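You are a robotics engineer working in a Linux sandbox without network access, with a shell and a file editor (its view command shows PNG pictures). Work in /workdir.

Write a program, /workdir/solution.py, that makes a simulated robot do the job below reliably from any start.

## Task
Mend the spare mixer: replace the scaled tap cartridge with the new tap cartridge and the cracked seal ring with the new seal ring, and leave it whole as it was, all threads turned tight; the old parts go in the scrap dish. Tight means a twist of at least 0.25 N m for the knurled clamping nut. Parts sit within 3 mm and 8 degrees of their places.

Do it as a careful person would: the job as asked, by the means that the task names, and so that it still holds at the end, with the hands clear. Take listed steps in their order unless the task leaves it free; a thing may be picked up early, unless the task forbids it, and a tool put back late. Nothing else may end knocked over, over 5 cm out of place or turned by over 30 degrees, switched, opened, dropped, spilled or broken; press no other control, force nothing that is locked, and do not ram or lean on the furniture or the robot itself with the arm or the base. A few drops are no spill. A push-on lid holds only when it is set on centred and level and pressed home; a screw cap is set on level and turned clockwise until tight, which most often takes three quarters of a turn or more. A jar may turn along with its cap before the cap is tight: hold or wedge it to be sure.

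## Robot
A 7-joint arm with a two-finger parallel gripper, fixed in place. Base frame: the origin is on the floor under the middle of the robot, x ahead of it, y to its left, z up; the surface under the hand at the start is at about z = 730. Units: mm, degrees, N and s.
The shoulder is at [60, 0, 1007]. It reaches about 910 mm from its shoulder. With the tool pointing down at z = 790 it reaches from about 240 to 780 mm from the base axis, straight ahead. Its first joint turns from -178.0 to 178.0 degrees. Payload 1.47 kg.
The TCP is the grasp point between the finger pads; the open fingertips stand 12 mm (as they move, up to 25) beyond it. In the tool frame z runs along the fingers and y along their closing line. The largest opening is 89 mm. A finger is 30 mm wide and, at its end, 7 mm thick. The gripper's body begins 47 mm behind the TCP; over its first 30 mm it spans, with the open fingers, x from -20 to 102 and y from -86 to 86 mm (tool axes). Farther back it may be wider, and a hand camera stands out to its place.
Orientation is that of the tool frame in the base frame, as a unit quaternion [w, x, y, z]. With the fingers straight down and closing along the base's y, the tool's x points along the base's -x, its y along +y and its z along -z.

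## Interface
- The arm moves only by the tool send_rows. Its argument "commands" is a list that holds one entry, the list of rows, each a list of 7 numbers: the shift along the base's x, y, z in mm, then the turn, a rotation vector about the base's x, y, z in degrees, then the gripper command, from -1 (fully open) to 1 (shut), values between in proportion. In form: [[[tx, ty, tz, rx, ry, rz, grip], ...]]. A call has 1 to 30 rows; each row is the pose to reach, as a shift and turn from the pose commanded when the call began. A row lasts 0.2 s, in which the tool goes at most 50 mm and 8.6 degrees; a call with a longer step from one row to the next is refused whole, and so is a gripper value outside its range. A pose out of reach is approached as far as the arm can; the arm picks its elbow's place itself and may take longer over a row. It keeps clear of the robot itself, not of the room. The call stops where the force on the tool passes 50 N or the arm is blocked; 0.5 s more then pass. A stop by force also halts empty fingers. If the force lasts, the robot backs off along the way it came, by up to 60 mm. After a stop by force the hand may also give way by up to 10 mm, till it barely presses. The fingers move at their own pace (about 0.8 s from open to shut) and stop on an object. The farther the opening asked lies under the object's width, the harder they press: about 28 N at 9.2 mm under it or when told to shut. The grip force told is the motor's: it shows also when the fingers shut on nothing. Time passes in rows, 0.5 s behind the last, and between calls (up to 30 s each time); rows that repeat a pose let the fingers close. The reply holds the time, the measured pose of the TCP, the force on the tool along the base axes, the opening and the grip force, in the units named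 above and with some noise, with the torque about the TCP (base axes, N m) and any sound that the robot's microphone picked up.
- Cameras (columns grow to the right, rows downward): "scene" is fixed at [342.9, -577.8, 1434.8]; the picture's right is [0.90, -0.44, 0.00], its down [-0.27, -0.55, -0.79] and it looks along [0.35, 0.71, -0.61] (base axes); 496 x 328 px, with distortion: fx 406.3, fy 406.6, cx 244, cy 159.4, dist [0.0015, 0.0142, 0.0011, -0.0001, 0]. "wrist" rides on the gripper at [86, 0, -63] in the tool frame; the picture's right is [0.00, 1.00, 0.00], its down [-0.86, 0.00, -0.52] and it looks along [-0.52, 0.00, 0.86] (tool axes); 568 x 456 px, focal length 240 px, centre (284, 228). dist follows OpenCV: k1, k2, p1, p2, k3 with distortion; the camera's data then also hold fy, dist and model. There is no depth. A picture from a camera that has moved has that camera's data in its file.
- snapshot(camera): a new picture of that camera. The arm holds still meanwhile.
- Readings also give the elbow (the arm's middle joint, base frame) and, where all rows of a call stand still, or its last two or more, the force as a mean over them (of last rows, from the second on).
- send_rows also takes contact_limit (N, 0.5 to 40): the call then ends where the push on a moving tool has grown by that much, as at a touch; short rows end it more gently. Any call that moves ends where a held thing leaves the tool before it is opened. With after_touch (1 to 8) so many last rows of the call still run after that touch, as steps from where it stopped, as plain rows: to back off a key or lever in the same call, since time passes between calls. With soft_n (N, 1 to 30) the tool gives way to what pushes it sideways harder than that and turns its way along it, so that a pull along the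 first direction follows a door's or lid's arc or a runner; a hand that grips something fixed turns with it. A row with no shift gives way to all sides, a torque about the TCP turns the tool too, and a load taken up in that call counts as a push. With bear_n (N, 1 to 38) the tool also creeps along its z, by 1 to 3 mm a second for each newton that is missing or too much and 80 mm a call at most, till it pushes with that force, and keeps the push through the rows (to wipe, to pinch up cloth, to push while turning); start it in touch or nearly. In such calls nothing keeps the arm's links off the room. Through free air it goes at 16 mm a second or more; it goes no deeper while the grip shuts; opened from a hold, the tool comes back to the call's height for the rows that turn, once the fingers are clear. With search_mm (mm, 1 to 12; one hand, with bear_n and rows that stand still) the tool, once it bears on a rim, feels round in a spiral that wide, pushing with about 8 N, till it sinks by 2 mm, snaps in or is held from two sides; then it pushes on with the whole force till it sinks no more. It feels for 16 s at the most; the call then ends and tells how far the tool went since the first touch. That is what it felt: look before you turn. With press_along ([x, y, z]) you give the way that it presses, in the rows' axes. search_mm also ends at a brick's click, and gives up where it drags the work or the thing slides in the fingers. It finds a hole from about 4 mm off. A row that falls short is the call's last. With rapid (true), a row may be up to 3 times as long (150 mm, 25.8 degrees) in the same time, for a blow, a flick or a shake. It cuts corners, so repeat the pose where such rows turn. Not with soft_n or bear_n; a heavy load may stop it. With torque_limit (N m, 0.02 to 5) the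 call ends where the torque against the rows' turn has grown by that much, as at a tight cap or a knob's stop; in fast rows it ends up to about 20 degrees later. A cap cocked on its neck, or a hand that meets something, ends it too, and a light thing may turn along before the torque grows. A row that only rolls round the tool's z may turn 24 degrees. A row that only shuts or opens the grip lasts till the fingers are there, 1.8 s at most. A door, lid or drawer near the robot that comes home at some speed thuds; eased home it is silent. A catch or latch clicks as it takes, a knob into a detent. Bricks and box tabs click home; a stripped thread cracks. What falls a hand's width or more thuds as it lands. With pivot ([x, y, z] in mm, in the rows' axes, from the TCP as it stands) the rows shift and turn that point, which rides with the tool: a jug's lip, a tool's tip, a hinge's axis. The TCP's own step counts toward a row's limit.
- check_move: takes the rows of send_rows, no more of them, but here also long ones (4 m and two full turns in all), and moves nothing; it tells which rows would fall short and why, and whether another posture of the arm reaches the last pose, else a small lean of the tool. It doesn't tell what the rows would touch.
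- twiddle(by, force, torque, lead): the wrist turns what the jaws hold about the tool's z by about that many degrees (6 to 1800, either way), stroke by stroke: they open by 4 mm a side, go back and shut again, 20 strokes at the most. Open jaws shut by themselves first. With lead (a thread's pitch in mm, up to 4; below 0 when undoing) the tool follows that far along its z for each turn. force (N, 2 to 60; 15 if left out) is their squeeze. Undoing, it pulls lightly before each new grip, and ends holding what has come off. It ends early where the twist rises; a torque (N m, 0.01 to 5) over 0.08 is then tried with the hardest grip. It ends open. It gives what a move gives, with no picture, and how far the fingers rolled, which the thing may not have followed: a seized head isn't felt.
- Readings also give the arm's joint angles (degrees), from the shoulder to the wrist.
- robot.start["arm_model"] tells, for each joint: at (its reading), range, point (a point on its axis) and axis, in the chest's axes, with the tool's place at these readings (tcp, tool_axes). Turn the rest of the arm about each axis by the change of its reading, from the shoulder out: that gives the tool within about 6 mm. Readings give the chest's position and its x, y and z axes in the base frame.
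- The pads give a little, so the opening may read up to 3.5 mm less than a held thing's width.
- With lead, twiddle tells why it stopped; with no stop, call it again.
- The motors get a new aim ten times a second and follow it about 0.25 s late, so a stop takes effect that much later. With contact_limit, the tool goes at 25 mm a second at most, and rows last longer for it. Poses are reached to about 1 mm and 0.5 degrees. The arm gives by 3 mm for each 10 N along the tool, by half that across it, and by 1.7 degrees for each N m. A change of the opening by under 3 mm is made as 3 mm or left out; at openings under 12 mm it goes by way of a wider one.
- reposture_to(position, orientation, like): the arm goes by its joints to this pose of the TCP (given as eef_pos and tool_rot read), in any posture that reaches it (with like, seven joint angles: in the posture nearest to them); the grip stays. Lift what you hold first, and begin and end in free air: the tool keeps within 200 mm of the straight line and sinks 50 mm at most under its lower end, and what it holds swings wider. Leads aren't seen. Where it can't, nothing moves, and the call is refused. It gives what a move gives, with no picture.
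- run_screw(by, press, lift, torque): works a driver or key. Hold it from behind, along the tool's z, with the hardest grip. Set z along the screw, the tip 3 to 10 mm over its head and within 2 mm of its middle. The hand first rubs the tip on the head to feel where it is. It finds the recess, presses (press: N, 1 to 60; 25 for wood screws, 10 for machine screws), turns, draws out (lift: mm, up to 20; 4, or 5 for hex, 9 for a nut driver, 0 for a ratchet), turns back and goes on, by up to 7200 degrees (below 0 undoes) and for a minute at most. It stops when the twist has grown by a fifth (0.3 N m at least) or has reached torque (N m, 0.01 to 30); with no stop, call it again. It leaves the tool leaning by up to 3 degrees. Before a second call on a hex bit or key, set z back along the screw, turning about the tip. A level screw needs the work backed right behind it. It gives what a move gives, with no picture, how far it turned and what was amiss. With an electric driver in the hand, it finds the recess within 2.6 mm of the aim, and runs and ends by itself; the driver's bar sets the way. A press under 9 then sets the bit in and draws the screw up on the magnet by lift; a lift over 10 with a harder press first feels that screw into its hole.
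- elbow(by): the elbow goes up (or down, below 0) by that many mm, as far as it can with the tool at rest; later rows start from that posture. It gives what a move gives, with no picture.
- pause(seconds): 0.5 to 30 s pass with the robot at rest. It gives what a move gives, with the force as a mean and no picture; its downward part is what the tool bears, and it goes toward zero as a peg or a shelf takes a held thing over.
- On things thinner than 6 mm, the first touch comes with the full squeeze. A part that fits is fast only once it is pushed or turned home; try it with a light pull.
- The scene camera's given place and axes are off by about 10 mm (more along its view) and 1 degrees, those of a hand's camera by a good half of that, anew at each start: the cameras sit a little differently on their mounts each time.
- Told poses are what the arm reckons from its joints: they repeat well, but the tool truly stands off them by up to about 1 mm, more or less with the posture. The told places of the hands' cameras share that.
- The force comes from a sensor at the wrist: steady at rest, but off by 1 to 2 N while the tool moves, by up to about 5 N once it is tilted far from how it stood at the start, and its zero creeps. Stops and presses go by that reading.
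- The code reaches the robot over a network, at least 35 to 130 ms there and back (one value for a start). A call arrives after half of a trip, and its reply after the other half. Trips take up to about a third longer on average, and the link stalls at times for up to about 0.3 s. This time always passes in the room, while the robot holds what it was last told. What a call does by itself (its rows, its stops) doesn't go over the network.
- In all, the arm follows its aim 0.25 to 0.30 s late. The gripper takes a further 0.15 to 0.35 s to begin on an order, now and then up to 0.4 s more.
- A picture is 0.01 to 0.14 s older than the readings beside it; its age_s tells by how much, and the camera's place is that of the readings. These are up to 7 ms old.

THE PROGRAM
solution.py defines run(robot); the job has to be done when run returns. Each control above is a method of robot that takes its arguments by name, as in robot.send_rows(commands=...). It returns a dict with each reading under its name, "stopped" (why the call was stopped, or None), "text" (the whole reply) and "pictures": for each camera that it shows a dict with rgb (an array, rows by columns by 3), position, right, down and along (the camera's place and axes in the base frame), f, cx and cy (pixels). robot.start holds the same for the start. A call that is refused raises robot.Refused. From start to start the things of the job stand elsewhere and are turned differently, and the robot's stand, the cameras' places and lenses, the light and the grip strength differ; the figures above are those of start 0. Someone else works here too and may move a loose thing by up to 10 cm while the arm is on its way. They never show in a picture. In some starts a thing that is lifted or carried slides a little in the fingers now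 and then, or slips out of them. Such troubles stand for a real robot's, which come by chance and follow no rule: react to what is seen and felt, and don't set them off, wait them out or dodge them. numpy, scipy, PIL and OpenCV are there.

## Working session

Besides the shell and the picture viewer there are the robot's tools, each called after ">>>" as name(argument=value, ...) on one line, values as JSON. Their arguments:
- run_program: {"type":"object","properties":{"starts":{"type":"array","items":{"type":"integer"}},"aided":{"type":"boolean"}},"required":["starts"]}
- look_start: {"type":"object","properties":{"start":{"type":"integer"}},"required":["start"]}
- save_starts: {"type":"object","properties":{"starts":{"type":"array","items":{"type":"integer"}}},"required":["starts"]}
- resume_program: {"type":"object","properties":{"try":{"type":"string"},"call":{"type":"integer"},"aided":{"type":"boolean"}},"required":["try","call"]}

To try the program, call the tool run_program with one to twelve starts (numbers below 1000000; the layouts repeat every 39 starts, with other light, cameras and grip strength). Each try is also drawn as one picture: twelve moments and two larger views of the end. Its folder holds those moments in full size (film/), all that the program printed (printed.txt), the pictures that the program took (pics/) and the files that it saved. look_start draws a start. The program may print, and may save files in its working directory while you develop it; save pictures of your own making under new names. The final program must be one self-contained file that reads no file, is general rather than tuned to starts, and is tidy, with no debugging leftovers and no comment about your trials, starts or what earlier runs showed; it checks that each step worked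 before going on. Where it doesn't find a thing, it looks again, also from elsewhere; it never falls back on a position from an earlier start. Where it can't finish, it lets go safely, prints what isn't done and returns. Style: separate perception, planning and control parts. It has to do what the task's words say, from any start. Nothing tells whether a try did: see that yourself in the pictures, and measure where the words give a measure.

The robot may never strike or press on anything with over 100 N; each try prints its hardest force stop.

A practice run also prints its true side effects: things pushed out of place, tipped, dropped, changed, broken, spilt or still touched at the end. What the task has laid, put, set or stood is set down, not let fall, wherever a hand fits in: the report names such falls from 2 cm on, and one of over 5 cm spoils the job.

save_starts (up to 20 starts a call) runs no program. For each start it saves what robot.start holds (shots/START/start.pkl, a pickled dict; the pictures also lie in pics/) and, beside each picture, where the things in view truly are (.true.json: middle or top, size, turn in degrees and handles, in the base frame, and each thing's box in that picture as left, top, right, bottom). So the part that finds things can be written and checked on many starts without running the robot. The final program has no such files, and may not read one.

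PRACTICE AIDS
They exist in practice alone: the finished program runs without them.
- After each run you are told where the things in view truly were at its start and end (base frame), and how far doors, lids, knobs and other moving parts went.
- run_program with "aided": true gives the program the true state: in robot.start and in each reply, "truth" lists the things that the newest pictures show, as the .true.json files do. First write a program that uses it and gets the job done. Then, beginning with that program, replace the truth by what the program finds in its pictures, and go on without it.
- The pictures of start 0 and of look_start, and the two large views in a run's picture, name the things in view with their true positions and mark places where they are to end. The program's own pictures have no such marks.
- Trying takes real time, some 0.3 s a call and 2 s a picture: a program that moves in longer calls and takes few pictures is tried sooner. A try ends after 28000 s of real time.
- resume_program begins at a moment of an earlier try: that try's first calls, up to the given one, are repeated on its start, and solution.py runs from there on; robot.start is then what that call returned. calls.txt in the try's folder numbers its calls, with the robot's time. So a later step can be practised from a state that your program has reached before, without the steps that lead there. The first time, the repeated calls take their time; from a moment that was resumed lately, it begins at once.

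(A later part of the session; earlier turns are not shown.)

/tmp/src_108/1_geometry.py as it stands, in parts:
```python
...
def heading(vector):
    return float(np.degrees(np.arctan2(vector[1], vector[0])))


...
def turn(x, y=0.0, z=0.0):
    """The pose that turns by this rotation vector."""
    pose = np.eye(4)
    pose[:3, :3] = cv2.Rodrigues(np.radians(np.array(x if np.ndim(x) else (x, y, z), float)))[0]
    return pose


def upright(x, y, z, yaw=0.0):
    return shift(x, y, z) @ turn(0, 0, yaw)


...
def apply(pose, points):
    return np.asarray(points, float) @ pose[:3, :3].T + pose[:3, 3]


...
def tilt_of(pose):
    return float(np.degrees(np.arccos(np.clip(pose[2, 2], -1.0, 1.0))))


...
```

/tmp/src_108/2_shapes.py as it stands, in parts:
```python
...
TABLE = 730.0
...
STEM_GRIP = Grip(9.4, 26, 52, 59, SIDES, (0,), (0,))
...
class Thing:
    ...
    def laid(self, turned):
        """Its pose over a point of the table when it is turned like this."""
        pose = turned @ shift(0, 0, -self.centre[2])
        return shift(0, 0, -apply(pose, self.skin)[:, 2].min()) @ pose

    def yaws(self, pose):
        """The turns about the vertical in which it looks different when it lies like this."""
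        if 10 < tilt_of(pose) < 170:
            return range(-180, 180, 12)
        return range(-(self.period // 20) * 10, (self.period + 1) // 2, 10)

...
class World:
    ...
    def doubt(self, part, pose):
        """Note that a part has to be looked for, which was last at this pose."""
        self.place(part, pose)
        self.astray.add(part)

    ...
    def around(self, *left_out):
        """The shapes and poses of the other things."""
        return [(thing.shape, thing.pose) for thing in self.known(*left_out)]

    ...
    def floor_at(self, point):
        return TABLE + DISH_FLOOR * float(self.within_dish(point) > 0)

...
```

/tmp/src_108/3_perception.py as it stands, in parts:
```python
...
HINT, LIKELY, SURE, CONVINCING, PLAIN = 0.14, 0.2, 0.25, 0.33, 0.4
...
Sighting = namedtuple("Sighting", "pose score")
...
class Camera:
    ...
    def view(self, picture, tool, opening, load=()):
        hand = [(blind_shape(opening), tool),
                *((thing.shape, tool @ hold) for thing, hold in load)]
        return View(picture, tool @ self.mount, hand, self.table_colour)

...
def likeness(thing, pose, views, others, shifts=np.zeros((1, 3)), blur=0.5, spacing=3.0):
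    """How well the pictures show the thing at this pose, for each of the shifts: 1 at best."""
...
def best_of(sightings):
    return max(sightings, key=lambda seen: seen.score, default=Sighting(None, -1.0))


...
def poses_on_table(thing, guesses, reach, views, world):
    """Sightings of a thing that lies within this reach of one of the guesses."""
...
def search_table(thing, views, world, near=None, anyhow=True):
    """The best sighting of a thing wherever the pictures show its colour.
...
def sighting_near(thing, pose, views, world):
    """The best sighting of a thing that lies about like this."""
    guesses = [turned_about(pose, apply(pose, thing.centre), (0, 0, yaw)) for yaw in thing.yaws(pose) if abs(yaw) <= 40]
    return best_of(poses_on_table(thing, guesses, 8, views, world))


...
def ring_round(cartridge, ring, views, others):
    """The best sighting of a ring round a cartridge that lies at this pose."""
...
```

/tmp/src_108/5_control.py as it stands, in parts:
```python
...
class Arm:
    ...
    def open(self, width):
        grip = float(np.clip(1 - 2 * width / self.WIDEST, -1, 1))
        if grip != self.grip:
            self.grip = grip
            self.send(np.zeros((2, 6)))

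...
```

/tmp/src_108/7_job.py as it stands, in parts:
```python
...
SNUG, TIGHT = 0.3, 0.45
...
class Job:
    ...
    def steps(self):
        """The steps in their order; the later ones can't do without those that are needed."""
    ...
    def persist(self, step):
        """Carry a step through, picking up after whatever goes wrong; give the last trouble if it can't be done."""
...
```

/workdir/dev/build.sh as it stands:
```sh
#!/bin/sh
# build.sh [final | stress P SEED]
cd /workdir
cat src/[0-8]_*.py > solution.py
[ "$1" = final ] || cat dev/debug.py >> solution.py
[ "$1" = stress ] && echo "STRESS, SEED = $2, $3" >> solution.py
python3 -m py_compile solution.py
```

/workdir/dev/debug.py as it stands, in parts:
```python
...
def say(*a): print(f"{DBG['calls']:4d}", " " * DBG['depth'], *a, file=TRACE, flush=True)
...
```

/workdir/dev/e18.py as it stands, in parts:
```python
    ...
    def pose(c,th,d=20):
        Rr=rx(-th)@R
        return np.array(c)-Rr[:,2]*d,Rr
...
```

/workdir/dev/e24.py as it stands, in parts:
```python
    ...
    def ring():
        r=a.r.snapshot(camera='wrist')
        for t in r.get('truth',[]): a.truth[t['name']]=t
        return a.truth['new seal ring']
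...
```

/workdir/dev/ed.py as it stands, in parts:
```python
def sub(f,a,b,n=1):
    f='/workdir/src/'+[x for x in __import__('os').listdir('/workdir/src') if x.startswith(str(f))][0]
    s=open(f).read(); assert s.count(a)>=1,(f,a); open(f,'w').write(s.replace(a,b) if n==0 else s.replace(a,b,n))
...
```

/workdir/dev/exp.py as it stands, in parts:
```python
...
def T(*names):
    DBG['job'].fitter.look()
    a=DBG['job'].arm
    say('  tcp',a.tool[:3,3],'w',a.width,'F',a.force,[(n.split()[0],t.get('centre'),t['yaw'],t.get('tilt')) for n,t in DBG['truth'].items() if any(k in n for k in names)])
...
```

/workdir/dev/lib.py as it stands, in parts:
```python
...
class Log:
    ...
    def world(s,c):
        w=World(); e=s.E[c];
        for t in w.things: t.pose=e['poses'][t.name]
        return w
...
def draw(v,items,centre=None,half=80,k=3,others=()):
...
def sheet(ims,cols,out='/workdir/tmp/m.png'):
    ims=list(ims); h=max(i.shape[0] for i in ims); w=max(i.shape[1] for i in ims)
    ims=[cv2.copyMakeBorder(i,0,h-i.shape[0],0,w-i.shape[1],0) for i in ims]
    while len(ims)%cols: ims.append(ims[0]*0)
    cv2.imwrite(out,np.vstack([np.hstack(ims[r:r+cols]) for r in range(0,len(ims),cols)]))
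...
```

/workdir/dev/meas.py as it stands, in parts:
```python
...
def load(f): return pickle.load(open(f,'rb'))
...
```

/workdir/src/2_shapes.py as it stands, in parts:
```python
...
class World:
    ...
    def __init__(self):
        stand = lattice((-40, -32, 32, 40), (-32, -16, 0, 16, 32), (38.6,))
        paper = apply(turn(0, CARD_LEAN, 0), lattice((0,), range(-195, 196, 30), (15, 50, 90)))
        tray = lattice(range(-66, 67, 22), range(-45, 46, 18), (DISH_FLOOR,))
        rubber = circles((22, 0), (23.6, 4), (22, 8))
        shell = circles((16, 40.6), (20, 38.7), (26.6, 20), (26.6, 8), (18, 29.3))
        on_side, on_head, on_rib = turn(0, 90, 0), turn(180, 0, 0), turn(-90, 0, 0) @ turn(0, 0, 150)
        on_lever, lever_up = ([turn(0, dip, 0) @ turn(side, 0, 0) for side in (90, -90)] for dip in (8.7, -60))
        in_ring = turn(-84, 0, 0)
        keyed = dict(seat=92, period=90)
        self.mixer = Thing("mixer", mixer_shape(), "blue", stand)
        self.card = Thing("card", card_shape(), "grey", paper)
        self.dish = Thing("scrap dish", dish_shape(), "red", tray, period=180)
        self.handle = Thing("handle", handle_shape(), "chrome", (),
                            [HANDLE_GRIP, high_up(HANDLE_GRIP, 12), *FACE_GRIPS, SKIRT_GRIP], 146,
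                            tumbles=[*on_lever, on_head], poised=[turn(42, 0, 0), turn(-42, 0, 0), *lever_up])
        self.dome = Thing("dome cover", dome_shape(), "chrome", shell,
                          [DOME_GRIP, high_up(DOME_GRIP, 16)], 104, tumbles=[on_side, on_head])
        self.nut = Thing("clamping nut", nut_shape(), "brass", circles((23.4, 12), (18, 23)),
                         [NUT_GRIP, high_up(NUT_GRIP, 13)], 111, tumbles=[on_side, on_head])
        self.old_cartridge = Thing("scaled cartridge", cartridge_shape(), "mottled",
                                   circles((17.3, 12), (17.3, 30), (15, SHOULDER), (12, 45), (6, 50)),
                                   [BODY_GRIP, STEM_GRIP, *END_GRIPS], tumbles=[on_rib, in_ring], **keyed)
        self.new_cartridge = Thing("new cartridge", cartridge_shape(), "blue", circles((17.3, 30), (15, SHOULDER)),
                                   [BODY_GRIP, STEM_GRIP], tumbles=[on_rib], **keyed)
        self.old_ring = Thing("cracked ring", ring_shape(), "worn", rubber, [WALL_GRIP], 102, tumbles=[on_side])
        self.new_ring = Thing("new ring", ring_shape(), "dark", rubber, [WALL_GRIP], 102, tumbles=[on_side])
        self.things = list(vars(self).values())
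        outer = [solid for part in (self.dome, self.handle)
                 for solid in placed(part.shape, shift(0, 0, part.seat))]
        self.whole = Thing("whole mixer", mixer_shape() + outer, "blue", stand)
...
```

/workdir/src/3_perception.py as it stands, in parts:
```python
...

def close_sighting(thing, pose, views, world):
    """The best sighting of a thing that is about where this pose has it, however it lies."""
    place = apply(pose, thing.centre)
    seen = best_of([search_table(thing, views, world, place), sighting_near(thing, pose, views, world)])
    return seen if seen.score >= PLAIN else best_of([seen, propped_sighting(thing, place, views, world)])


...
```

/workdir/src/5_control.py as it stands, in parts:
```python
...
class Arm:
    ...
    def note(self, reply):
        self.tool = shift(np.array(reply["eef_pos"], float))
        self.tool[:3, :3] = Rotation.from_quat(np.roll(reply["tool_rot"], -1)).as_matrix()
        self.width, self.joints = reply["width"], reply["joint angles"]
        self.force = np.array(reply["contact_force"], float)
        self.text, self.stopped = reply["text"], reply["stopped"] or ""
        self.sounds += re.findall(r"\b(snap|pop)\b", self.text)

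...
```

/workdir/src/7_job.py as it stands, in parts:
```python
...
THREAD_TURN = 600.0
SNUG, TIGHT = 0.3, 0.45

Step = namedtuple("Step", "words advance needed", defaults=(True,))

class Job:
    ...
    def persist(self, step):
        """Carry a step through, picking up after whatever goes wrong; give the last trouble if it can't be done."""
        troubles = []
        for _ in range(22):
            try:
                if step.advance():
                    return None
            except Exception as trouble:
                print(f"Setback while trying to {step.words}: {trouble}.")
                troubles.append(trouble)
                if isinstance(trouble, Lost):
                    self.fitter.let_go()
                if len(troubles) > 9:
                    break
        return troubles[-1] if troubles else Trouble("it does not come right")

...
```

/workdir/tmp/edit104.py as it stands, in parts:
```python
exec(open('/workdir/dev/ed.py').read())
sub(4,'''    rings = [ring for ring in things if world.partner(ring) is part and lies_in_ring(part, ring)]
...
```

View /workdir/tmp/m.png

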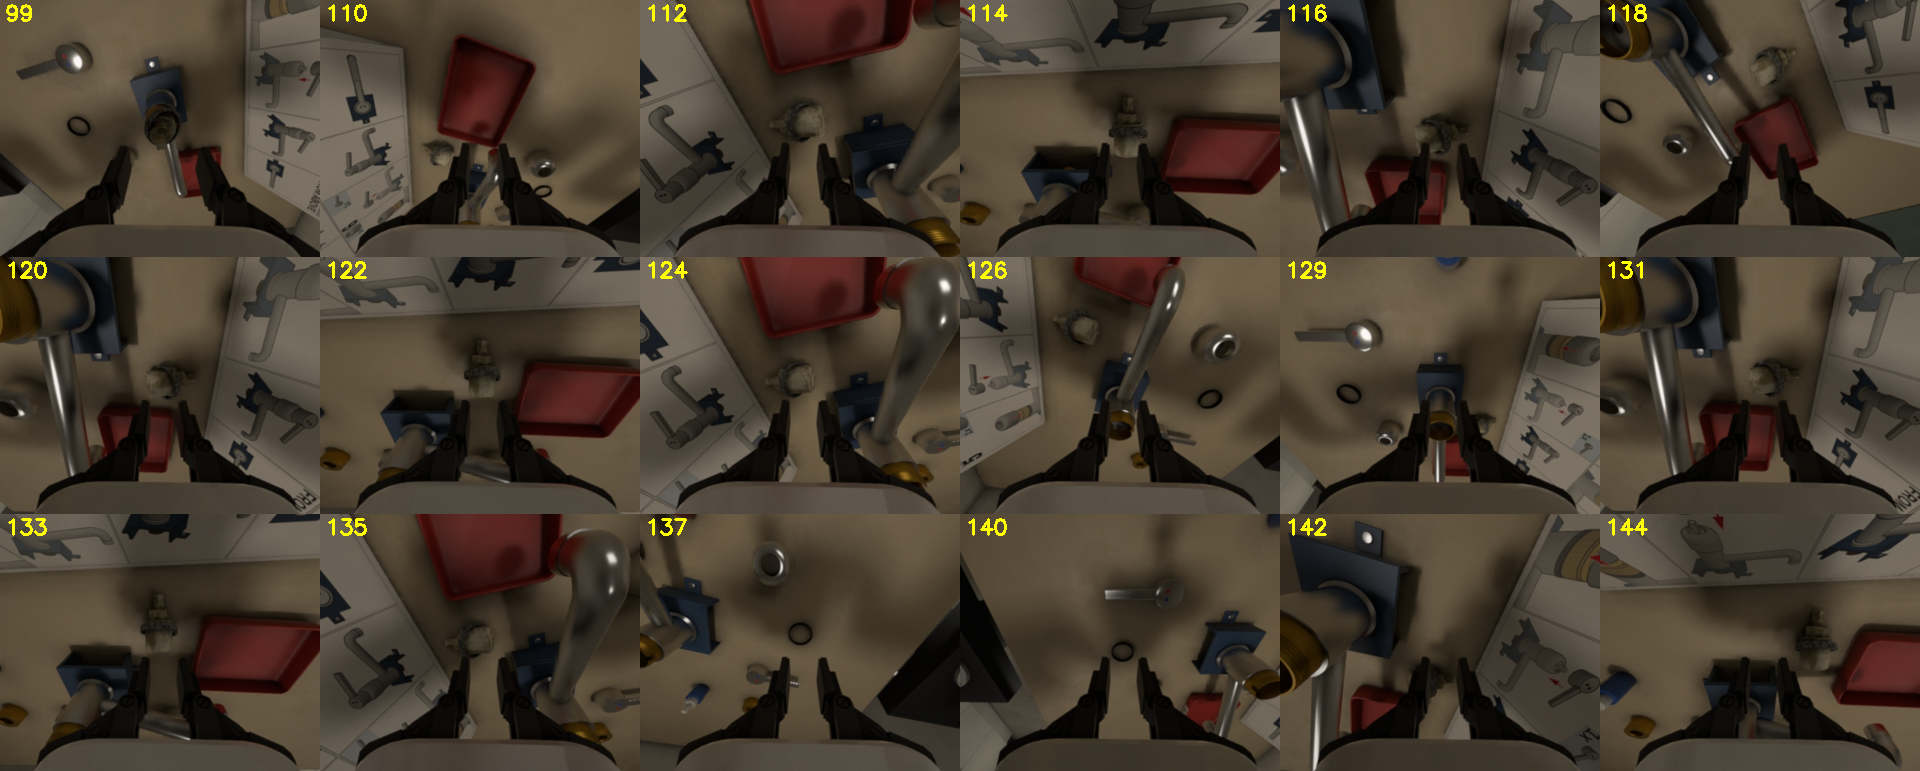

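```bash
cd /workdir; cat > tmp/e8.py <<'EOF'
CAP=45
def exp(job,f,arm,world):
    for p in (world.old_cartridge, world.old_ring):
        world.doubt(p, upright(*arm.tool[:2,3],880)); p.pose=None; f.fallen.add(p)
    job.nut_threaded=False
    f.grip=STEM_GRIP
    for s in job.steps()[4:6]+job.steps()[12:13]:
        say('STEP',s.words, job.persist(s))
    T('scaled','cracked','dish')
EOF
python3 dev/exp.py 109_start234 99 tmp/e8.py
```

```text
(no output)
```

>>> resume_program(try="108_start234", call=109, aided=true)

```text
start 234: the program ran to its end; ended at 429 s after 46 calls; force stops 0; side effects: old cartridge was dropped, not set down; picture: runs/110_start234/film.png
truly, at the start (base frame, mm): new tap cartridge middle [674.0, 258.0, 764.0], turned 98.0 degrees; new seal ring middle [471.0, 36.0, 734.0], turned 53.0 degrees; dome cover middle [665.0, 58.0, 854.0], turned -90.0 degrees; tap handle middle [665.0, 19.0, 889.0], turned -90.0 degrees; scrap dish top [706.0, -168.0, 734.0], turned -92.0 degrees
truly, at the end (base frame, mm): new tap cartridge middle [674.0, 258.0, 764.0], turned 98.0 degrees; new seal ring middle [471.0, 36.0, 734.0], turned 53.0 degrees; dome cover middle [540.0, -67.0, 750.0], turned -150.0 degrees; tap handle middle [501.0, 158.0, 743.0], turned 180.0 degrees; scaled tap cartridge middle [763.0, -34.0, 747.0], turned 77.0 degrees; cracked seal ring middle [754.0, -35.0, 751.0], turned 80.0 degrees; scrap dish top [706.0, -170.0, 734.0], turned -92.0 degrees; scrap dish middle [706.0, -170.0, 744.0], turned -92.0 degrees; tap leaflet middle [921.0, 2.0, 863.0], turned -87.0 degrees
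Not done: CAP
```

```bash
cd /workdir; cut -c1-230 runs/110_start234/trace.txt; cat dev/lib.py dev/show.py; sed -n '1,104p' src/2_shapes.py | grep -n "def cartridge_shape" -A14; sed -n '1,104p' src/2_shapes.py | grep -n "def handle_shape" -A10;  grep -n "SURE\b.*=\|FAINTNESS =" src/3_perception.py | head -4
```

```text
   1  take_out_old_parts
   3    locate scaled cartridge [3] 0.33/0.22/0.44 [698.9 -52.2 751.7] yaw -87 tilt 84 | err [-64.1 -18.2   4.7] truth yaw 77 tilt 108 BADEST 2.8s
   9     propped scaled cartridge 0.14 [698.  -55.5 775.1] yaw 25 tilt 19 | err [-65.  -21.5  28.1] truth yaw 77 tilt 108 bad 3.5s
   9     locate scrap dish [5, 7, 9] 0.21/0.20/0.19/0.07/0.56 [ 705.4 -170.3  743.7] yaw -93 tilt 0 | err [-0.6 -0.3  0. ] truth yaw -92 tilt 0 0.3s
   9     confirmed False  none
  11    locate scaled cartridge [11] 0.28/0.29/0.12 [748.1 -37.1 764. ] yaw -110 tilt 0 | err [-14.9  -3.1  17. ] truth yaw 77 tilt 108 BADEST 2.7s
  17     locate scrap dish [13, 15, 17] 0.14/0.15/0.15/0.13/0.56 [ 704.9 -170.2  743.8] yaw -93 tilt 0 | err [-1.1 -0.2  0. ] truth yaw -92 tilt 0 0.3s
  17     confirmed False  none
  22    locate scaled cartridge [19, 22] 0.31/0.22/0.22 [742.6 -37.  764. ] yaw -106 tilt 0 | err [-20.4  -3.   17. ] truth yaw 77 tilt 108 BADEST 6.5s
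  28     locate scrap dish [24, 26, 28] 0.14/0.14/0.16/0.16/0.57 [ 705.  -170.1  743.8] yaw -93 tilt 0 | err [-1.  -0.1  0. ] truth yaw -92 tilt 0 0.3s
  28     confirmed False  none
  31       * elbow {'by': 200} [475.4   3.7 894.7] F [ 0.3  0.1 -0.4] w 26.0 j 26 -26 78 out of reach, approached as far as the arm can: row 1
  34    locate scaled cartridge [30, 34] -1.00/0.29/0.16 [755.5  34.8 747.1] yaw -31 tilt 90 | err [-7.5 68.8  0.1] truth yaw 77 tilt 108 BADEST 6.5s
  40     confirmed False 0.18/0.14/0.15/0.04 none
  43       * elbow {'by': 200} [ 661.  -196.5  895.3] F [ 0.  -0.3  0. ] w 26.0 j -3 -21 64 out of reach, approached as far as the arm can: row 1
  45    locate scaled cartridge [42, 45] 0.22/0.15/0.16 [742.  -35.3 764. ] yaw -122 tilt 0 | err [-21.   -1.3  17. ] truth yaw 77 tilt 108 BADEST 6.6s
  46  cpu 69 s, mem 206 MB
import glob,pickle,os,sys,json,time
import numpy as np,cv2
np.set_printoptions(precision=2,suppress=True,linewidth=200,legacy="1.25")
for _f in sorted(glob.glob('/workdir/src/[0-7]_*.py')): exec(compile(open(_f).read(),_f,'exec'))
class Log:
    def __init__(s,run):
        s.dir=f'/workdir/runs/{run}' if '_start' in run else glob.glob(f'/workdir/runs/{run}*')[0]; L=pickle.load(open(s.dir+'/log.pkl','rb'))
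        P=sorted(glob.glob(s.dir+'/pics/*_wrist.png'),key=lambda p:int(os.path.basename(p).split('_')[0]))
        s.E={}; P=P[-len(L):] if os.path.exists(s.dir+'/trace.txt') and len(P)>len(L)+1 else P
        for e,p in zip(L,P): e['png']=p; s.E[e['call']]=e
        s.final=L[-1]['mount']
    def world(s,c):
        w=World(); e=s.E[c];
        for t in w.things: t.pose=e['poses'][t.name]
        return w
    def view(s,c,w=None,mount=None):
        e=s.E[c]; d=json.load(open(e['png'][:-3]+'json')); d['rgb']=cv2.imread(e['png'])[:,:,::-1]
        cam=Camera.__new__(Camera); cam.mount=s.final if mount is None else mount; cam.table_colour=e['table']
        w=w or s.world(c); by={t.name:t for t in w.things}
        v=cam.view(d,e['tool'],e['opening'],[(by[n],h) for n,h in e['load']]); v.rgb=d['rgb']; v.name=f"{os.path.basename(s.dir)}:{c}"; v.tool=e['tool']; v.truth=e['truth']; v.index=c
        v.load=[(by[n],h) for n,h in e['load']]
        return v
def bright(rgb):
    im=rgb.astype(np.float32); im=im/np.percentile(im,97)
    return np.clip(im**0.7*235,0,255).astype(np.uint8)[:,:,::-1]
def draw(v,items,centre=None,half=80,k=3,others=()):
    if centre is None: x0=y0=0; size=(int(568*k),int(456*k))
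    else: x0,y0=np.round(v.project(np.array(centre,float))).astype(int)-half; size=(int(2*half*k),)*2
    im=cv2.warpAffine(bright(v.rgb),np.array([[k,0,-x0*k],[0,k,-y0*k]],float),size,flags=cv2.INTER_CUBIC)
    for i,(sh,po) in enumerate(items):
        P,N=v.outline(sh,po,[it for j,it in enumerate(items) if j!=i]+list(others),4)
        for u in v.project(apply(po,P)):
            cv2.circle(im,tuple(np.round((u-[x0,y0])*k*16).astype(int)),int(8+2*k),(0,255,0),-1,cv2.LINE_AA,4)
    cv2.putText(im,v.name,(4,14),0,0.45,(0,255,255),1)
    return im
def sheet(ims,cols,out='/workdir/tmp/m.png'):
    ims=list(ims); h=max(i.shape[0] for i in ims); w=max(i.shape[1] for i in ims)
    ims=[cv2.copyMakeBorder(i,0,h-i.shape[0],0,w-i.shape[1],0) for i in ims]
    while len(ims)%cols: ims.append(ims[0]*0)
    cv2.imwrite(out,np.vstack([np.hstack(ims[r:r+cols]) for r in range(0,len(ims),cols)]))
NAMES = {"handle": "tap handle", "dome cover": "dome cover", "clamping nut": "knurled clamping nut", "cracked ring": "cracked seal ring",
         "new ring": "new seal ring", "scaled cartridge": "scaled tap cartridge", "new cartridge": "new tap cartridge", "scrap dish": "scrap dish"}
def true_pose(t,truth):
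    r=truth.get(NAMES.get(t.name))
    if not r or r.get('tilt',0)>2: return None
    if t.name=='scrap dish':
        c=r.get('top',r.get('centre')); return upright(c[0],c[1],730,r['yaw'])
    return shift(np.array(r['centre'],float))@turn(0,0,r['yaw'])@shift(-t.centre)
def layout(s):
    l=pickle.load(open('/workdir/dev/layouts.pkl','rb'))[s]; w=World(); w.assembled_at(l['mixer'])

    for n in ('card','dish','new_cartridge','new_ring'): getattr(w,n).pose=l[n]
    y=apply(inverse(w.mixer.pose),w.card.pose[:3,3])[1]
    if y<140: w.card.pose=shift(w.mixer.pose[:3,1]*min(140-y,40))@w.card.pose
    return w
def closeups(run,name,lo,hi,n=6,mm=55,px=200,model=None):
    """the nearest views of a thing by its true place"""
    L=Log(run); c=[]
    for k,e in L.E.items():
        t=e['truth'].get(NAMES[name])
        if t and lo<=k<=hi:
            C=np.array(t['centre'],float); loc=apply(inverse(e['tool']@L.final),C)
            if loc[2]>0 and (np.abs(loc[:2])<loc[2]*np.array((0.9,0.7))).all(): c.append((np.linalg.norm(loc),k,C,round(heading((e['tool']@L.final)[:3,3]-C)/35)))
    out=[];seen=set()
    for d,k,C,b in sorted(c,key=lambda x:x[0]):
        if b in seen or len(out)>=n: continue
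        seen.add(b); v=L.view(k); h=int(mm/v.pixel_size(C)); out.append(draw(v,model(v,C) if model else [],C,h,px/h))
    return out
# show.py cols k run:call[,call..][:half] ...   overlay of the beliefs held at the next picture
exec(open('/workdir/dev/lib.py').read())
cols,k=int(sys.argv[1]),float(sys.argv[2]); ims=[]
for a in sys.argv[3:]:
    run,calls,*h=a.split(':'); L=Log(run)
    for c in map(int,calls.split(',')):
        w=L.world(c); v=L.view(c,w)
        items=[] if os.environ.get('BARE') else w.around()+[(t.shape,v.tool@hh) for t,hh in v.load]
        if h: ims.append(draw(v,items,apply(v.tool,(0,0,float(h[1]) if len(h)>1 else 40)),int(h[0]),k))
        else: ims.append(draw(v,items,None,0,k))
sheet(ims,cols)
50:def cartridge_shape():
51-    """Body, neck, square stem, and last the rib that keys it."""
52-    return [rod(17.3, SHOULDER, np.eye(4), rims=(1, 2), flanks=(1,)),
53-            rod(12, 12, shift(0, 0, SHOULDER), rims=(1, 2), flanks=(1,)),
54-            Block((-4.5, -4.5, 50), (4.5, 4.5, 68), ("top", "sides")),
55-            Block((-2.7, -19.3, 19), (2.7, -17, SHOULDER))]
56-
57-
58-def ring_shape():
59-    return [Lathe([(20.4, 0), (23.6, 0), (23.6, 8), (20.4, 8)], (0, 1, 2, 3), (1,))]
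60-
61-
62-def dish_shape():
63-    solids = [Block((-80, -60, 0), (80, 60, DISH_FLOOR), ())]
64-    for side in (-1, 1):
34:def handle_shape():
35-    dots = [rod(2.7, 1, shift(4, side, 25), rims=(2,)) for side in (-6, 6)]
36-    return [Lathe([(0, 0), (21.9, 0), (21.9, 19), (21, 24.6), (12, 25.5), (0, 25.5)], (1, 3), (1,)),
37-            Block((20, -7, 17.5), (99, 7, 23.3), ("top", "foot")),
38-            Block((-4.7, -4.7, 0), (4.7, 4.7, 5), ("foot",)), *dots]
39-
40-
41-def dome_shape():
42-    return [Lathe([(25, 0), (26.6, 0), (26.6, 24), (25, 32), (21.5, 38), (15, 41), (13.5, 41),
43-                   (13.5, 30), (23.5, 29), (23.5, 5)], (0, 1, 6, 7), (1, 2, 3), (2, 3, 4, 5))]
44-
11:HINT, LIKELY, SURE, CONVINCING, PLAIN = 0.14, 0.2, 0.25, 0.33, 0.4
12:FAINTNESS = {"chrome": 1.35, "mottled": 1.35}
```

```bash
cd /workdir; cat > tmp/p1.py <<'EOF'
exec(open('/workdir/dev/lib.py').read())
L=Log('110_start234'); w=L.world(9); c=w.old_cartridge; r=w.old_ring
print({k:v for k,v in L.E[9]['truth']['scaled tap cartridge'].items() if k!='box'})
print({k:v for k,v in L.E[9]['truth']['cracked seal ring'].items() if k!='box'})
ims=[]
for calls in ((3,),(11,),(19,22),(5,7,9),(13,15,17),(24,26,28)):
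    V=[L.view(k,w) for k in calls]
    out=[]
    for tilt in (84,96,102,108):
        rest=c.laid(turn(-tilt,0,0))
        poses=[upright(755,-35,TABLE,y)@rest for y in range(-180,180,12)]
        s=best_of(poses_on_table(c,poses,40,V,w))
        out.append('%d: %.2f %s %.0f'%(tilt,s.score,apply(s.pose,c.centre).round(),heading(s.pose[:3,2])))
    print(calls,out)
    if len(calls)==3:
        rr=ring_round(s.pose,r,V,w.around()+[(c.shape,s.pose)]); print('  ring',rr.score,apply(rr.pose,r.centre))
        ims+=[draw(v,[(c.shape,s.pose),(r.shape,rr.pose)],(763,-34,747),70,2) for v in V]
sheet(ims,5)
EOF
python3 tmp/p1.py; sed -n '1,135p' src/3_perception.py | sed -n '86,135p'; sed -n '236,299p' src/3_perception.py
```

```text
{'name': 'scaled tap cartridge', 'centre': [763.0, -34.0, 747.0], 'size': [35.0, 37.0, 68.0], 'yaw': 77.0, 'tilt': 108, 'foot_top_z': [712.0, 781.0]}
{'name': 'cracked seal ring', 'centre': [754.0, -35.0, 751.0], 'size': [47.0, 47.0, 8.0], 'yaw': 80.0, 'tilt': 131, 'foot_top_z': [727.0, 775.0]}
(3,) ['84: 0.17 [762. -73. 752.] -167', '96: 0.16 [769. -56. 749.] 118', '102: 0.25 [757. -73. 749.] 132', '108: 0.18 [764. -68. 749.] 105']
(11,) ['84: 0.23 [746.  -2. 752.] -53', '96: 0.36 [744.  -0. 749.] -53', '102: 0.41 [743.   1. 749.] -58', '108: 0.21 [748. -79. 749.] -111']
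(19, 22) ['84: 0.13 [707.   5. 752.] 110', '96: 0.11 [709.   3. 749.] 109', '102: 0.12 [718. -20. 749.] -65', '108: 0.11 [774. -60. 749.] 131']
(5, 7, 9) ['84: 0.09 [714.  -7. 752.] -137', '96: 0.11 [714. -38. 749.] 106', '102: 0.11 [717. -19. 749.] 75', '108: 0.12 [714. -21. 749.] 96']
  ring 0.030762197843859487 [710.89 -39.28 757.69]
(13, 15, 17) ['84: 0.12 [733. -37. 752.] -63', '96: 0.12 [733. -15. 749.] 7', '102: 0.11 [734. -42. 749.] -73', '108: 0.12 [722. -12. 749.] 132']
  ring 0.05559362265406935 [708.86  -5.25 747.83]
(24, 26, 28) ['84: 0.14 [727. -50. 752.] -106', '96: 0.15 [729. -75. 749.] -168', '102: 0.16 [728. -56. 749.] -91', '108: 0.17 [728. -55. 749.] -93']
  ring 0.1290553910543658 [730.91 -51.61 751.71]

    def pixel_size(self, point):
        return np.linalg.norm(point - self.eye) / self.focal

    def paint(self, colour):
        """How much each pixel looks like this colour, from 0 to 1; shadows do not count.

        Chrome and worn rubber count twice where they are grey, since only about half of them is.
        """
        if colour not in self.fields:
            self.fields[colour] = self.measure(colour)
        return self.fields[colour]

    def measure(self, colour):
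        if colour == "blue":
            return ramp(self.blueness, 0.3, 0.6)
        if colour == "red":
            return ramp(self.redness, 0.4, 0.75)
        if colour == "brass":
            return ramp(-self.blueness, 0.25, 0.55) * (1 - self.paint("red"))
        if colour == "grey":
            return ramp(cv2.GaussianBlur(self.blueness, (0, 0), 1.0), 0.05, 0.13)
        if colour == "chrome":
            return 2 * self.paint("grey") ** 2
        if colour == "dark":
            surround = cv2.morphologyEx(self.light, cv2.MORPH_CLOSE, np.ones((25, 25), np.uint8))
            return ramp(surround - self.light, 0.2, 0.7) * (1 - self.paint("blue"))
        if colour == "worn":
            dull = (1 - self.paint("blue")) * (1 - self.paint("red"))
            return 2 * (np.maximum(self.paint("grey"), self.paint("dark")) * dull) ** 2
        return self.mottling()

    def mottling(self):
        """Limescale has about the table's colour, but it is blotchy."""
        blue, red = (cv2.GaussianBlur(part, (0, 0), 2.0) for part in (self.blueness, self.redness))
        grain = np.sqrt(cv2.cornerMinEigenVal(cv2.GaussianBlur(self.light, (0, 0), 1.2), 9).clip(0))
        beige = (1 - ramp(red, 0.2, 0.4)) * (1 - ramp(blue, 0.08, 0.18)) * ramp(self.light, -1.5, -1.2)
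        return cv2.morphologyEx(beige * ramp(grain / np.percentile(grain, 30), 1.8, 3.2),
                                cv2.MORPH_OPEN, np.ones((7, 7), np.uint8))

    def spots(self, colour, z, others):
        """The points at this height that show the colour, but for those behind the others."""
        points = self.on_plane(2 * np.argwhere(self.paint(colour)[::2, ::2] > 0.5)[:, ::-1], z)
        points = points[np.hypot(points[:, 0], points[:, 1]) < 1200]
        return points[~hidden_by([*self.hand, *others], points, self.eye)]

    def outline(self, shape, pose, others, spacing=3.0):
        """A shape's edge points in this picture (in the shape's frame) and their normals."""
        step = spacing * self.pixel_size(pose[:3, 3])
        nearby = [other for other in self.hand if other[0] is not shape]
        for view in views:
            points, normals = view.outline(shape, pose, others)
            if len(points) >= 6:
                pixels = view.project(apply(pose, points))
                pixels += best_slide(view, pixels, normals, 16) if sliding else 0
                offsets, sure = view.nearest_edges(pixels, normals, reach)
                matches.append((view, points, normals, (pixels * normals).sum(axis=1) + offsets, sure))
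        if not matches:
            break
        for width in (30.0, 4.0, 2.0) if sliding else (0.6 * reach,) * 3:
            rows, misses, weights = (np.concatenate(part) for part in zip(
                *(linearise(nudged(frame, state[:6]), pose, *match) for match in matches)))
            weights = weights / (1 + (misses / width) ** 2) ** 2
            normal = rows.T @ (rows * weights[:, None])
            state -= np.linalg.solve(normal + np.diag(prior), rows.T @ (weights * misses) + prior * state)
            pose = nudged(frame, state[:6]) @ inverse(frame) @ guess
            if mount is not None:
                for view, camera in zip(views, cameras):
                    view.camera = nudged(camera, state[6:])
    return pose, nudged(np.eye(4), state[6:])


def linearise(frame, pose, view, points, normals, targets, sure):
    """How far the edge points miss their edges, and how that changes with shape and camera."""
    world = apply(pose, points)
    local = apply(inverse(view.camera), world)
    pull = np.c_[normals, -(normals * local[:, :2]).sum(axis=1) / local[:, 2]] * view.focal / local[:, 2:]
    framed = pull @ view.camera[:3, :3].T @ frame[:3, :3]
    rows = np.c_[framed, np.radians(np.cross(apply(inverse(frame), world), framed)),
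                 -pull, -np.radians(np.cross(local, pull))]
    return rows, (view.project(world) * normals).sum(axis=1) - targets, sure


def filling(thing, pose, views, others, shifts=np.zeros((1, 3))):
    """How much of the thing's face shows its colour, for each of the shifts."""
    total, count = np.full(len(shifts), 0.5), 1
    for view in views if len(thing.face) else ():
        points = apply(pose, thing.face)
        points = points[view.shows(points) & ~hidden_by([(thing.shape, pose), *view.hand, *others], points, view.eye)]
        total += read_at(view.paint(thing.colour), view.project_shifted(points, shifts)).sum(axis=1)
        count += len(points)
    return total / count


def likeness(thing, pose, views, others, shifts=np.zeros((1, 3)), blur=0.5, spacing=3.0):
    """How well the pictures show the thing at this pose, for each of the shifts: 1 at best."""
    total, count = np.zeros(len(shifts)), 0
    for view in views:
        points, normals = view.outline(thing.shape, pose, others, spacing)
        pixels = view.project_shifted(apply(pose, points), shifts)
        total += view.agreement(pixels, normals, blur).sum(axis=1)
        count += len(points)
    return total / (count + 50 / spacing) * ramp(filling(thing, pose, views, others, shifts), 0.1, 0.5)


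def likeliest(thing, guesses, shifts, views, others, blur=1.2, odds=lambda pose: 1.0):
    """The best few of the guesses, each slid to where it is likeliest."""
    slid = []
    for guess in guesses:
        scores = likeness(thing, guess, views, others, shifts, blur, max(4.0, thing.radius / 20))
        pose = shift(shifts[scores.argmax()]) @ guess
        slid.append(Sighting(pose, scores.max() * odds(pose)))
    return [seen.pose for seen in sorted(slid, key=lambda seen: -seen.score)[:5]]
```

View /workdir/tmp/m.png

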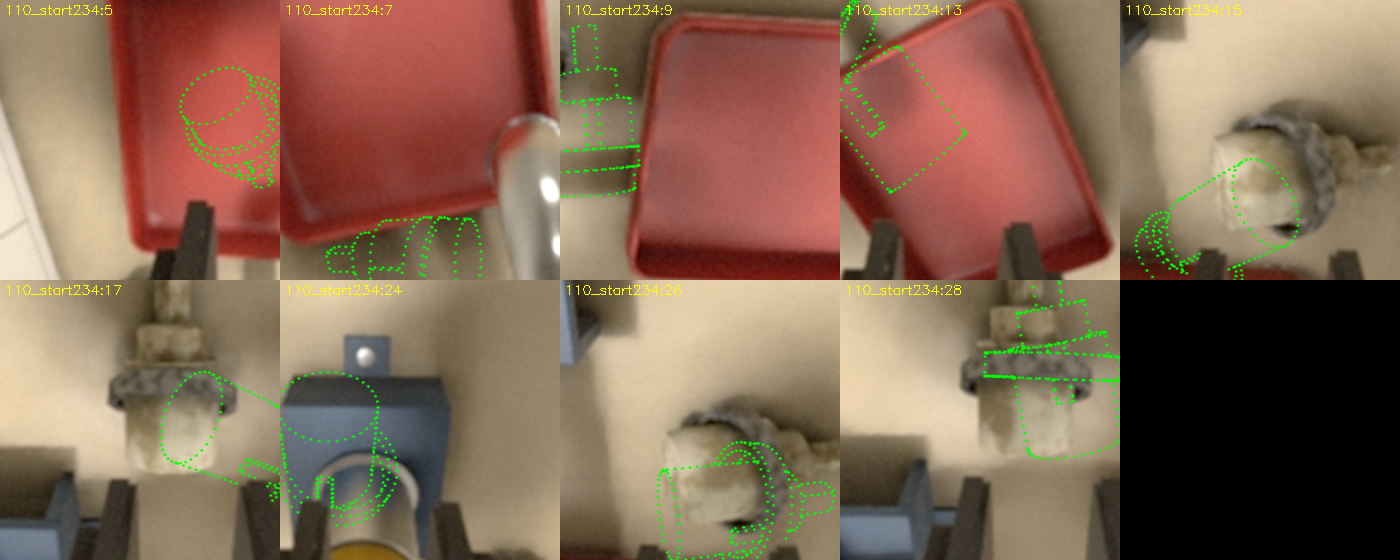

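```bash
cd /workdir; ls runs/110_start234/pics/*_wrist.png | wc -l; python3 -c "
import pickle;print(len(pickle.load(open('runs/110_start234/log.pkl','rb'))))"; sed -i 's/and len(P)>len(L)+1 else P/and len(P)>len(L) else P/' dev/lib.py; python3 tmp/p1.py
```

```text
21
20
{'name': 'scaled tap cartridge', 'centre': [763.0, -34.0, 747.0], 'size': [35.0, 37.0, 68.0], 'yaw': 77.0, 'tilt': 108, 'foot_top_z': [712.0, 781.0]}
{'name': 'cracked seal ring', 'centre': [754.0, -35.0, 751.0], 'size': [47.0, 47.0, 8.0], 'yaw': 80.0, 'tilt': 131, 'foot_top_z': [727.0, 775.0]}
(3,) ['84: 0.48 [737. -44. 752.] 3', '96: 0.30 [755. -42. 749.] -171', '102: 0.26 [758. -55. 749.] 9', '108: 0.24 [777. -11. 749.] 172']
(11,) ['84: 0.18 [732. -31. 752.] 78', '96: 0.16 [723. -55. 749.] 108', '102: 0.22 [712. -54. 749.] 89', '108: 0.27 [712. -56. 749.] 91']
(19, 22) ['84: 0.22 [757. -35. 752.] -10', '96: 0.21 [747. -47. 749.] -85', '102: 0.18 [758. -29. 749.] 2', '108: 0.20 [764. -36. 749.] -3']
(5, 7, 9) ['84: 0.19 [757. -35. 752.] -4', '96: 0.20 [754. -34. 749.] -3', '102: 0.18 [753. -34. 749.] -3', '108: 0.17 [764. -32. 749.] 7']
  ring 0.30920654144775134 [751.59 -35.11 752.96]
(13, 15, 17) ['84: 0.15 [758. -35. 752.] -2', '96: 0.13 [751. -28. 749.] 13', '102: 0.15 [764. -34. 749.] 1', '108: 0.20 [763. -35. 749.] 1']
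  ring 0.31429203289710544 [753.71 -35.09 750.63]
(24, 26, 28) ['84: 0.15 [758. -34. 752.] 0', '96: 0.15 [751. -28. 749.] 14', '102: 0.15 [764. -35. 749.] -1', '108: 0.21 [763. -35. 749.] -1']
  ring 0.30183293222022967 [753.6  -34.91 750.59]
```

View /workdir/tmp/m.png

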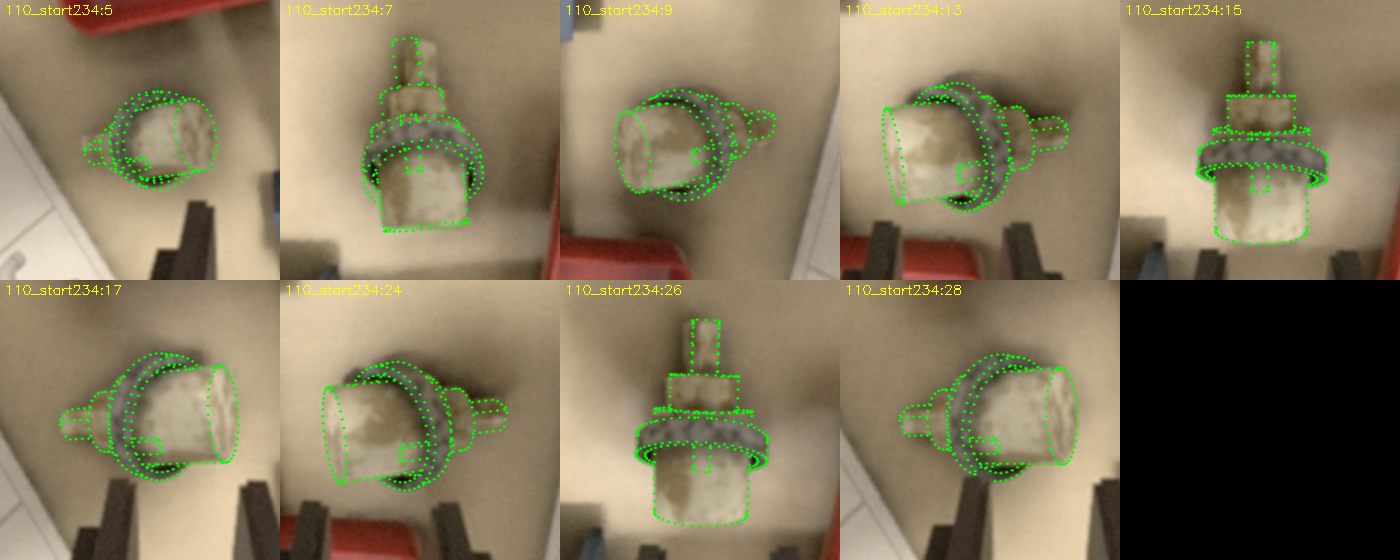

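```bash
cd /workdir; cat dev/ed.py; cat > tmp/ed1.py <<'EOF'
exec(open('/workdir/dev/ed.py').read())
sub(2,"        in_ring = turn(-84, 0, 0)\n","        in_ring = [turn(-84, 0, 0), turn(-108, 0, 0)]\n")
sub(2,"tumbles=[on_rib, in_ring], **keyed)","tumbles=[on_rib, *in_ring], **keyed)")
sub(3,'''def close_sighting(thing, pose, views, world):
    """The best sighting of a thing that is about where this pose has it, however it lies."""
    place = apply(pose, thing.centre)
    seen = best_of([search_table(thing, views, world, place), sighting_near(thing, pose, views, world)])
''','''def ringed_sighting(cartridge, ring, place, views, world):
    """The best sighting of a cartridge near this place with its ring round it, which adds to the evidence."""
    others, sightings = world.around(cartridge, ring), []
    for rest in cartridge.rests:
        guesses = [upright(*place[:2], world.floor_at(place), yaw) @ rest for yaw in cartridge.yaws(rest)]
        pose, score = best_of(poses_on_table(cartridge, guesses, 45, views, world))
        if score >= HINT:
            band = ring_round(pose, ring, views, [*others, (cartridge.shape, pose)])
            score = likeness(cartridge, pose, views, [*others, (ring.shape, band.pose)])[0]
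            sightings += [Sighting(pose, score + 0.7 * band.score)] * int(band.score >= SURE)
    return best_of(sightings)


def close_sighting(thing, pose, views, world):
    """The best sighting of a thing that is about where this pose has it, however it lies."""
    place = apply(pose, thing.centre)
    seen = best_of([search_table(thing, views, world, place), sighting_near(thing, pose, views, world)])
    if seen.score < CONVINCING and thing is world.old_cartridge:
        seen = best_of([seen, ringed_sighting(thing, world.old_ring, place, views, world)])
''')
EOF
python3 tmp/ed1.py; cat > tmp/p2.py <<'EOF'
exec(open('/workdir/dev/lib.py').read())
L=Log('110_start234'); w=L.world(9); c=w.old_cartridge; r=w.old_ring
_rr=ring_round
def ring_round(p,ring,V,o):
    s=_rr(p,ring,V,o); print('   tilt %.0f'%tilt_of(p),apply(p,c.centre).round(),'%.0f'%heading(p[:3,2]),'c %.2f/%.2f'%(likeness(c,p,V,o[:-1])[0],likeness(c,p,V,o[:-1]+[(ring.shape,s.pose)])[0]),'ring %.2f'%s.score,apply(s.pose,r.centre).round()); return s
for calls,place in (((5,7,9),(699,-52,750)),((13,15,17),(748,-37,750)),((24,26,28),(742,-37,750)),((36,38,40),(755,35,750))):
    V=[L.view(k,w) for k in calls]; t=time.time()
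    s=ringed_sighting(c,r,np.array(place,float),V,w)
    print(calls,'%.2f'%s.score,s.pose is not None and (apply(s.pose,c.centre).round(),round(tilt_of(s.pose))),'%.1fs'%(time.time()-t))
EOF
python3 tmp/p2.py
```

```text
def sub(f,a,b,n=1):
    f='/workdir/src/'+[x for x in __import__('os').listdir('/workdir/src') if x.startswith(str(f))][0]
    s=open(f).read(); assert s.count(a)>=1,(f,a); open(f,'w').write(s.replace(a,b) if n==0 else s.replace(a,b,n))
def between(f,a,b,new):
    f='/workdir/src/'+[x for x in __import__('os').listdir('/workdir/src') if x.startswith(str(f))][0]
    s=open(f).read(); i=s.index(a); j=len(s) if b is None else s.index(b,i); open(f,'w').write(s[:i]+new+s[j:])
   tilt 0 [749. -36. 764.] 57 c 0.17/0.17 ring 0.27 [750. -32. 740.]
   tilt 90 [749. -18. 747.] 92 c 0.13/0.12 ring 0.18 [752. -25. 748.]
   tilt 84 [684. -21. 752.] 86 c 0.10/0.12 ring 0.09 [681.  -7. 758.]
   tilt 108 [731. -77. 749.] -13 c 0.11/0.12 ring 0.02 [738. -74. 746.]
(5, 7, 9) 0.35 (array([749., -36., 764.]), 0) 10.6s
   tilt 90 [768. -34. 747.] -6 c 0.11/0.11 ring 0.23 [754. -35. 751.]
   tilt 84 [758. -35. 752.] -2 c 0.11/0.07 ring 0.20 [752. -35. 751.]
   tilt 108 [763. -35. 749.] 1 c 0.15/0.17 ring 0.31 [754. -35. 751.]
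(13, 15, 17) 0.39 (array([763., -35., 749.]), 108) 9.3s
   tilt 90 [767. -36. 747.] -3 c 0.10/0.10 ring 0.22 [752. -35. 751.]
   tilt 84 [758. -33. 752.] 3 c 0.12/0.09 ring 0.20 [749. -34. 750.]
   tilt 108 [763. -35. 749.] -1 c 0.15/0.17 ring 0.30 [754. -35. 751.]
(24, 26, 28) 0.38 (array([763., -35., 749.]), 108) 9.6s
   tilt 90 [705.  49. 747.] 83 c 0.13/0.13 ring 0.03 [698.  16. 747.]
   tilt 84 [704.  46. 752.] 85 c 0.18/0.18 ring 0.06 [700.  21. 748.]
(36, 38, 40) -1.00 False 8.1s
```

```bash
cd /workdir; cat > tmp/ed2.py <<'EOF'
exec(open('/workdir/dev/ed.py').read())
sub(3,'''near this place with its ring round it, which adds to the evidence."""
    others, sightings = world.around(cartridge, ring), []
    for rest in cartridge.rests:''','''that lies near this place in its ring, which adds to the evidence."""
    others, sightings = world.around(cartridge, ring), []
    for rest in cartridge.tumbled:''')
sub(5,'''        self.width, self.joints = reply["width"], reply["joint angles"]
''','''        self.time, self.width, self.joints = reply["time_s"], reply["width"], reply["joint angles"]
''')
sub(7,"SNUG, TIGHT = 0.3, 0.45\n","SNUG, TIGHT = 0.3, 0.45\nPATIENCE = 1200.0\n")
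sub(7,'''        troubles = []
        for _ in range(22):
            try:''','''        troubles, begun = [], self.arm.time
        for _ in range(22):
            if len(troubles) > 9 or self.arm.time > begun + PATIENCE:
                break
            try:''')
sub(7,'''                if len(troubles) > 9:
                    break
        return''','''        return''')
EOF
python3 tmp/ed2.py; python3 tmp/p2.py | grep -v tilt; sed -i 's/CAP=45/CAP=130/' tmp/e8.py; python3 dev/exp.py 109_start234 99 tmp/e8.py
```

```text
(5, 7, 9) -1.00 False 8.3s
(13, 15, 17) 0.39 (array([763., -35., 749.]), 108) 8.9s
(24, 26, 28) 0.38 (array([763., -35., 749.]), 108) 8.7s
(36, 38, 40) -1.00 False 7.2s
```

>>> resume_program(try="108_start234", call=109, aided=true)

```text
start 234: the program ran to its end; ended at 742 s after 131 calls; force stops 0; side effects: old cartridge was dropped, not set down; picture: runs/111_start234/film.png
truly, at the start (base frame, mm): new tap cartridge middle [674.0, 258.0, 764.0], turned 98.0 degrees; new seal ring middle [471.0, 36.0, 734.0], turned 53.0 degrees; dome cover middle [665.0, 58.0, 854.0], turned -90.0 degrees; tap handle middle [665.0, 19.0, 889.0], turned -90.0 degrees; scrap dish top [706.0, -168.0, 734.0], turned -92.0 degrees
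truly, at the end (base frame, mm): new tap cartridge middle [674.0, 258.0, 764.0], turned 98.0 degrees; new seal ring middle [471.0, 36.0, 734.0], turned 53.0 degrees; knurled clamping nut middle [541.0, 283.0, 742.0], turned 142.0 degrees; dome cover middle [540.0, -67.0, 750.0], turned -150.0 degrees; tap handle middle [501.0, 158.0, 743.0], turned 180.0 degrees; scaled tap cartridge middle [761.0, -38.0, 747.0], turned 81.0 degrees; cracked seal ring middle [737.0, -39.0, 754.0], turned 95.0 degrees; scrap dish top [706.0, -170.0, 734.0], turned -92.0 degrees
Setback while trying to put the old parts in the scrap dish: the hand can't get at the scaled cartridge.
Not done: CAP
```

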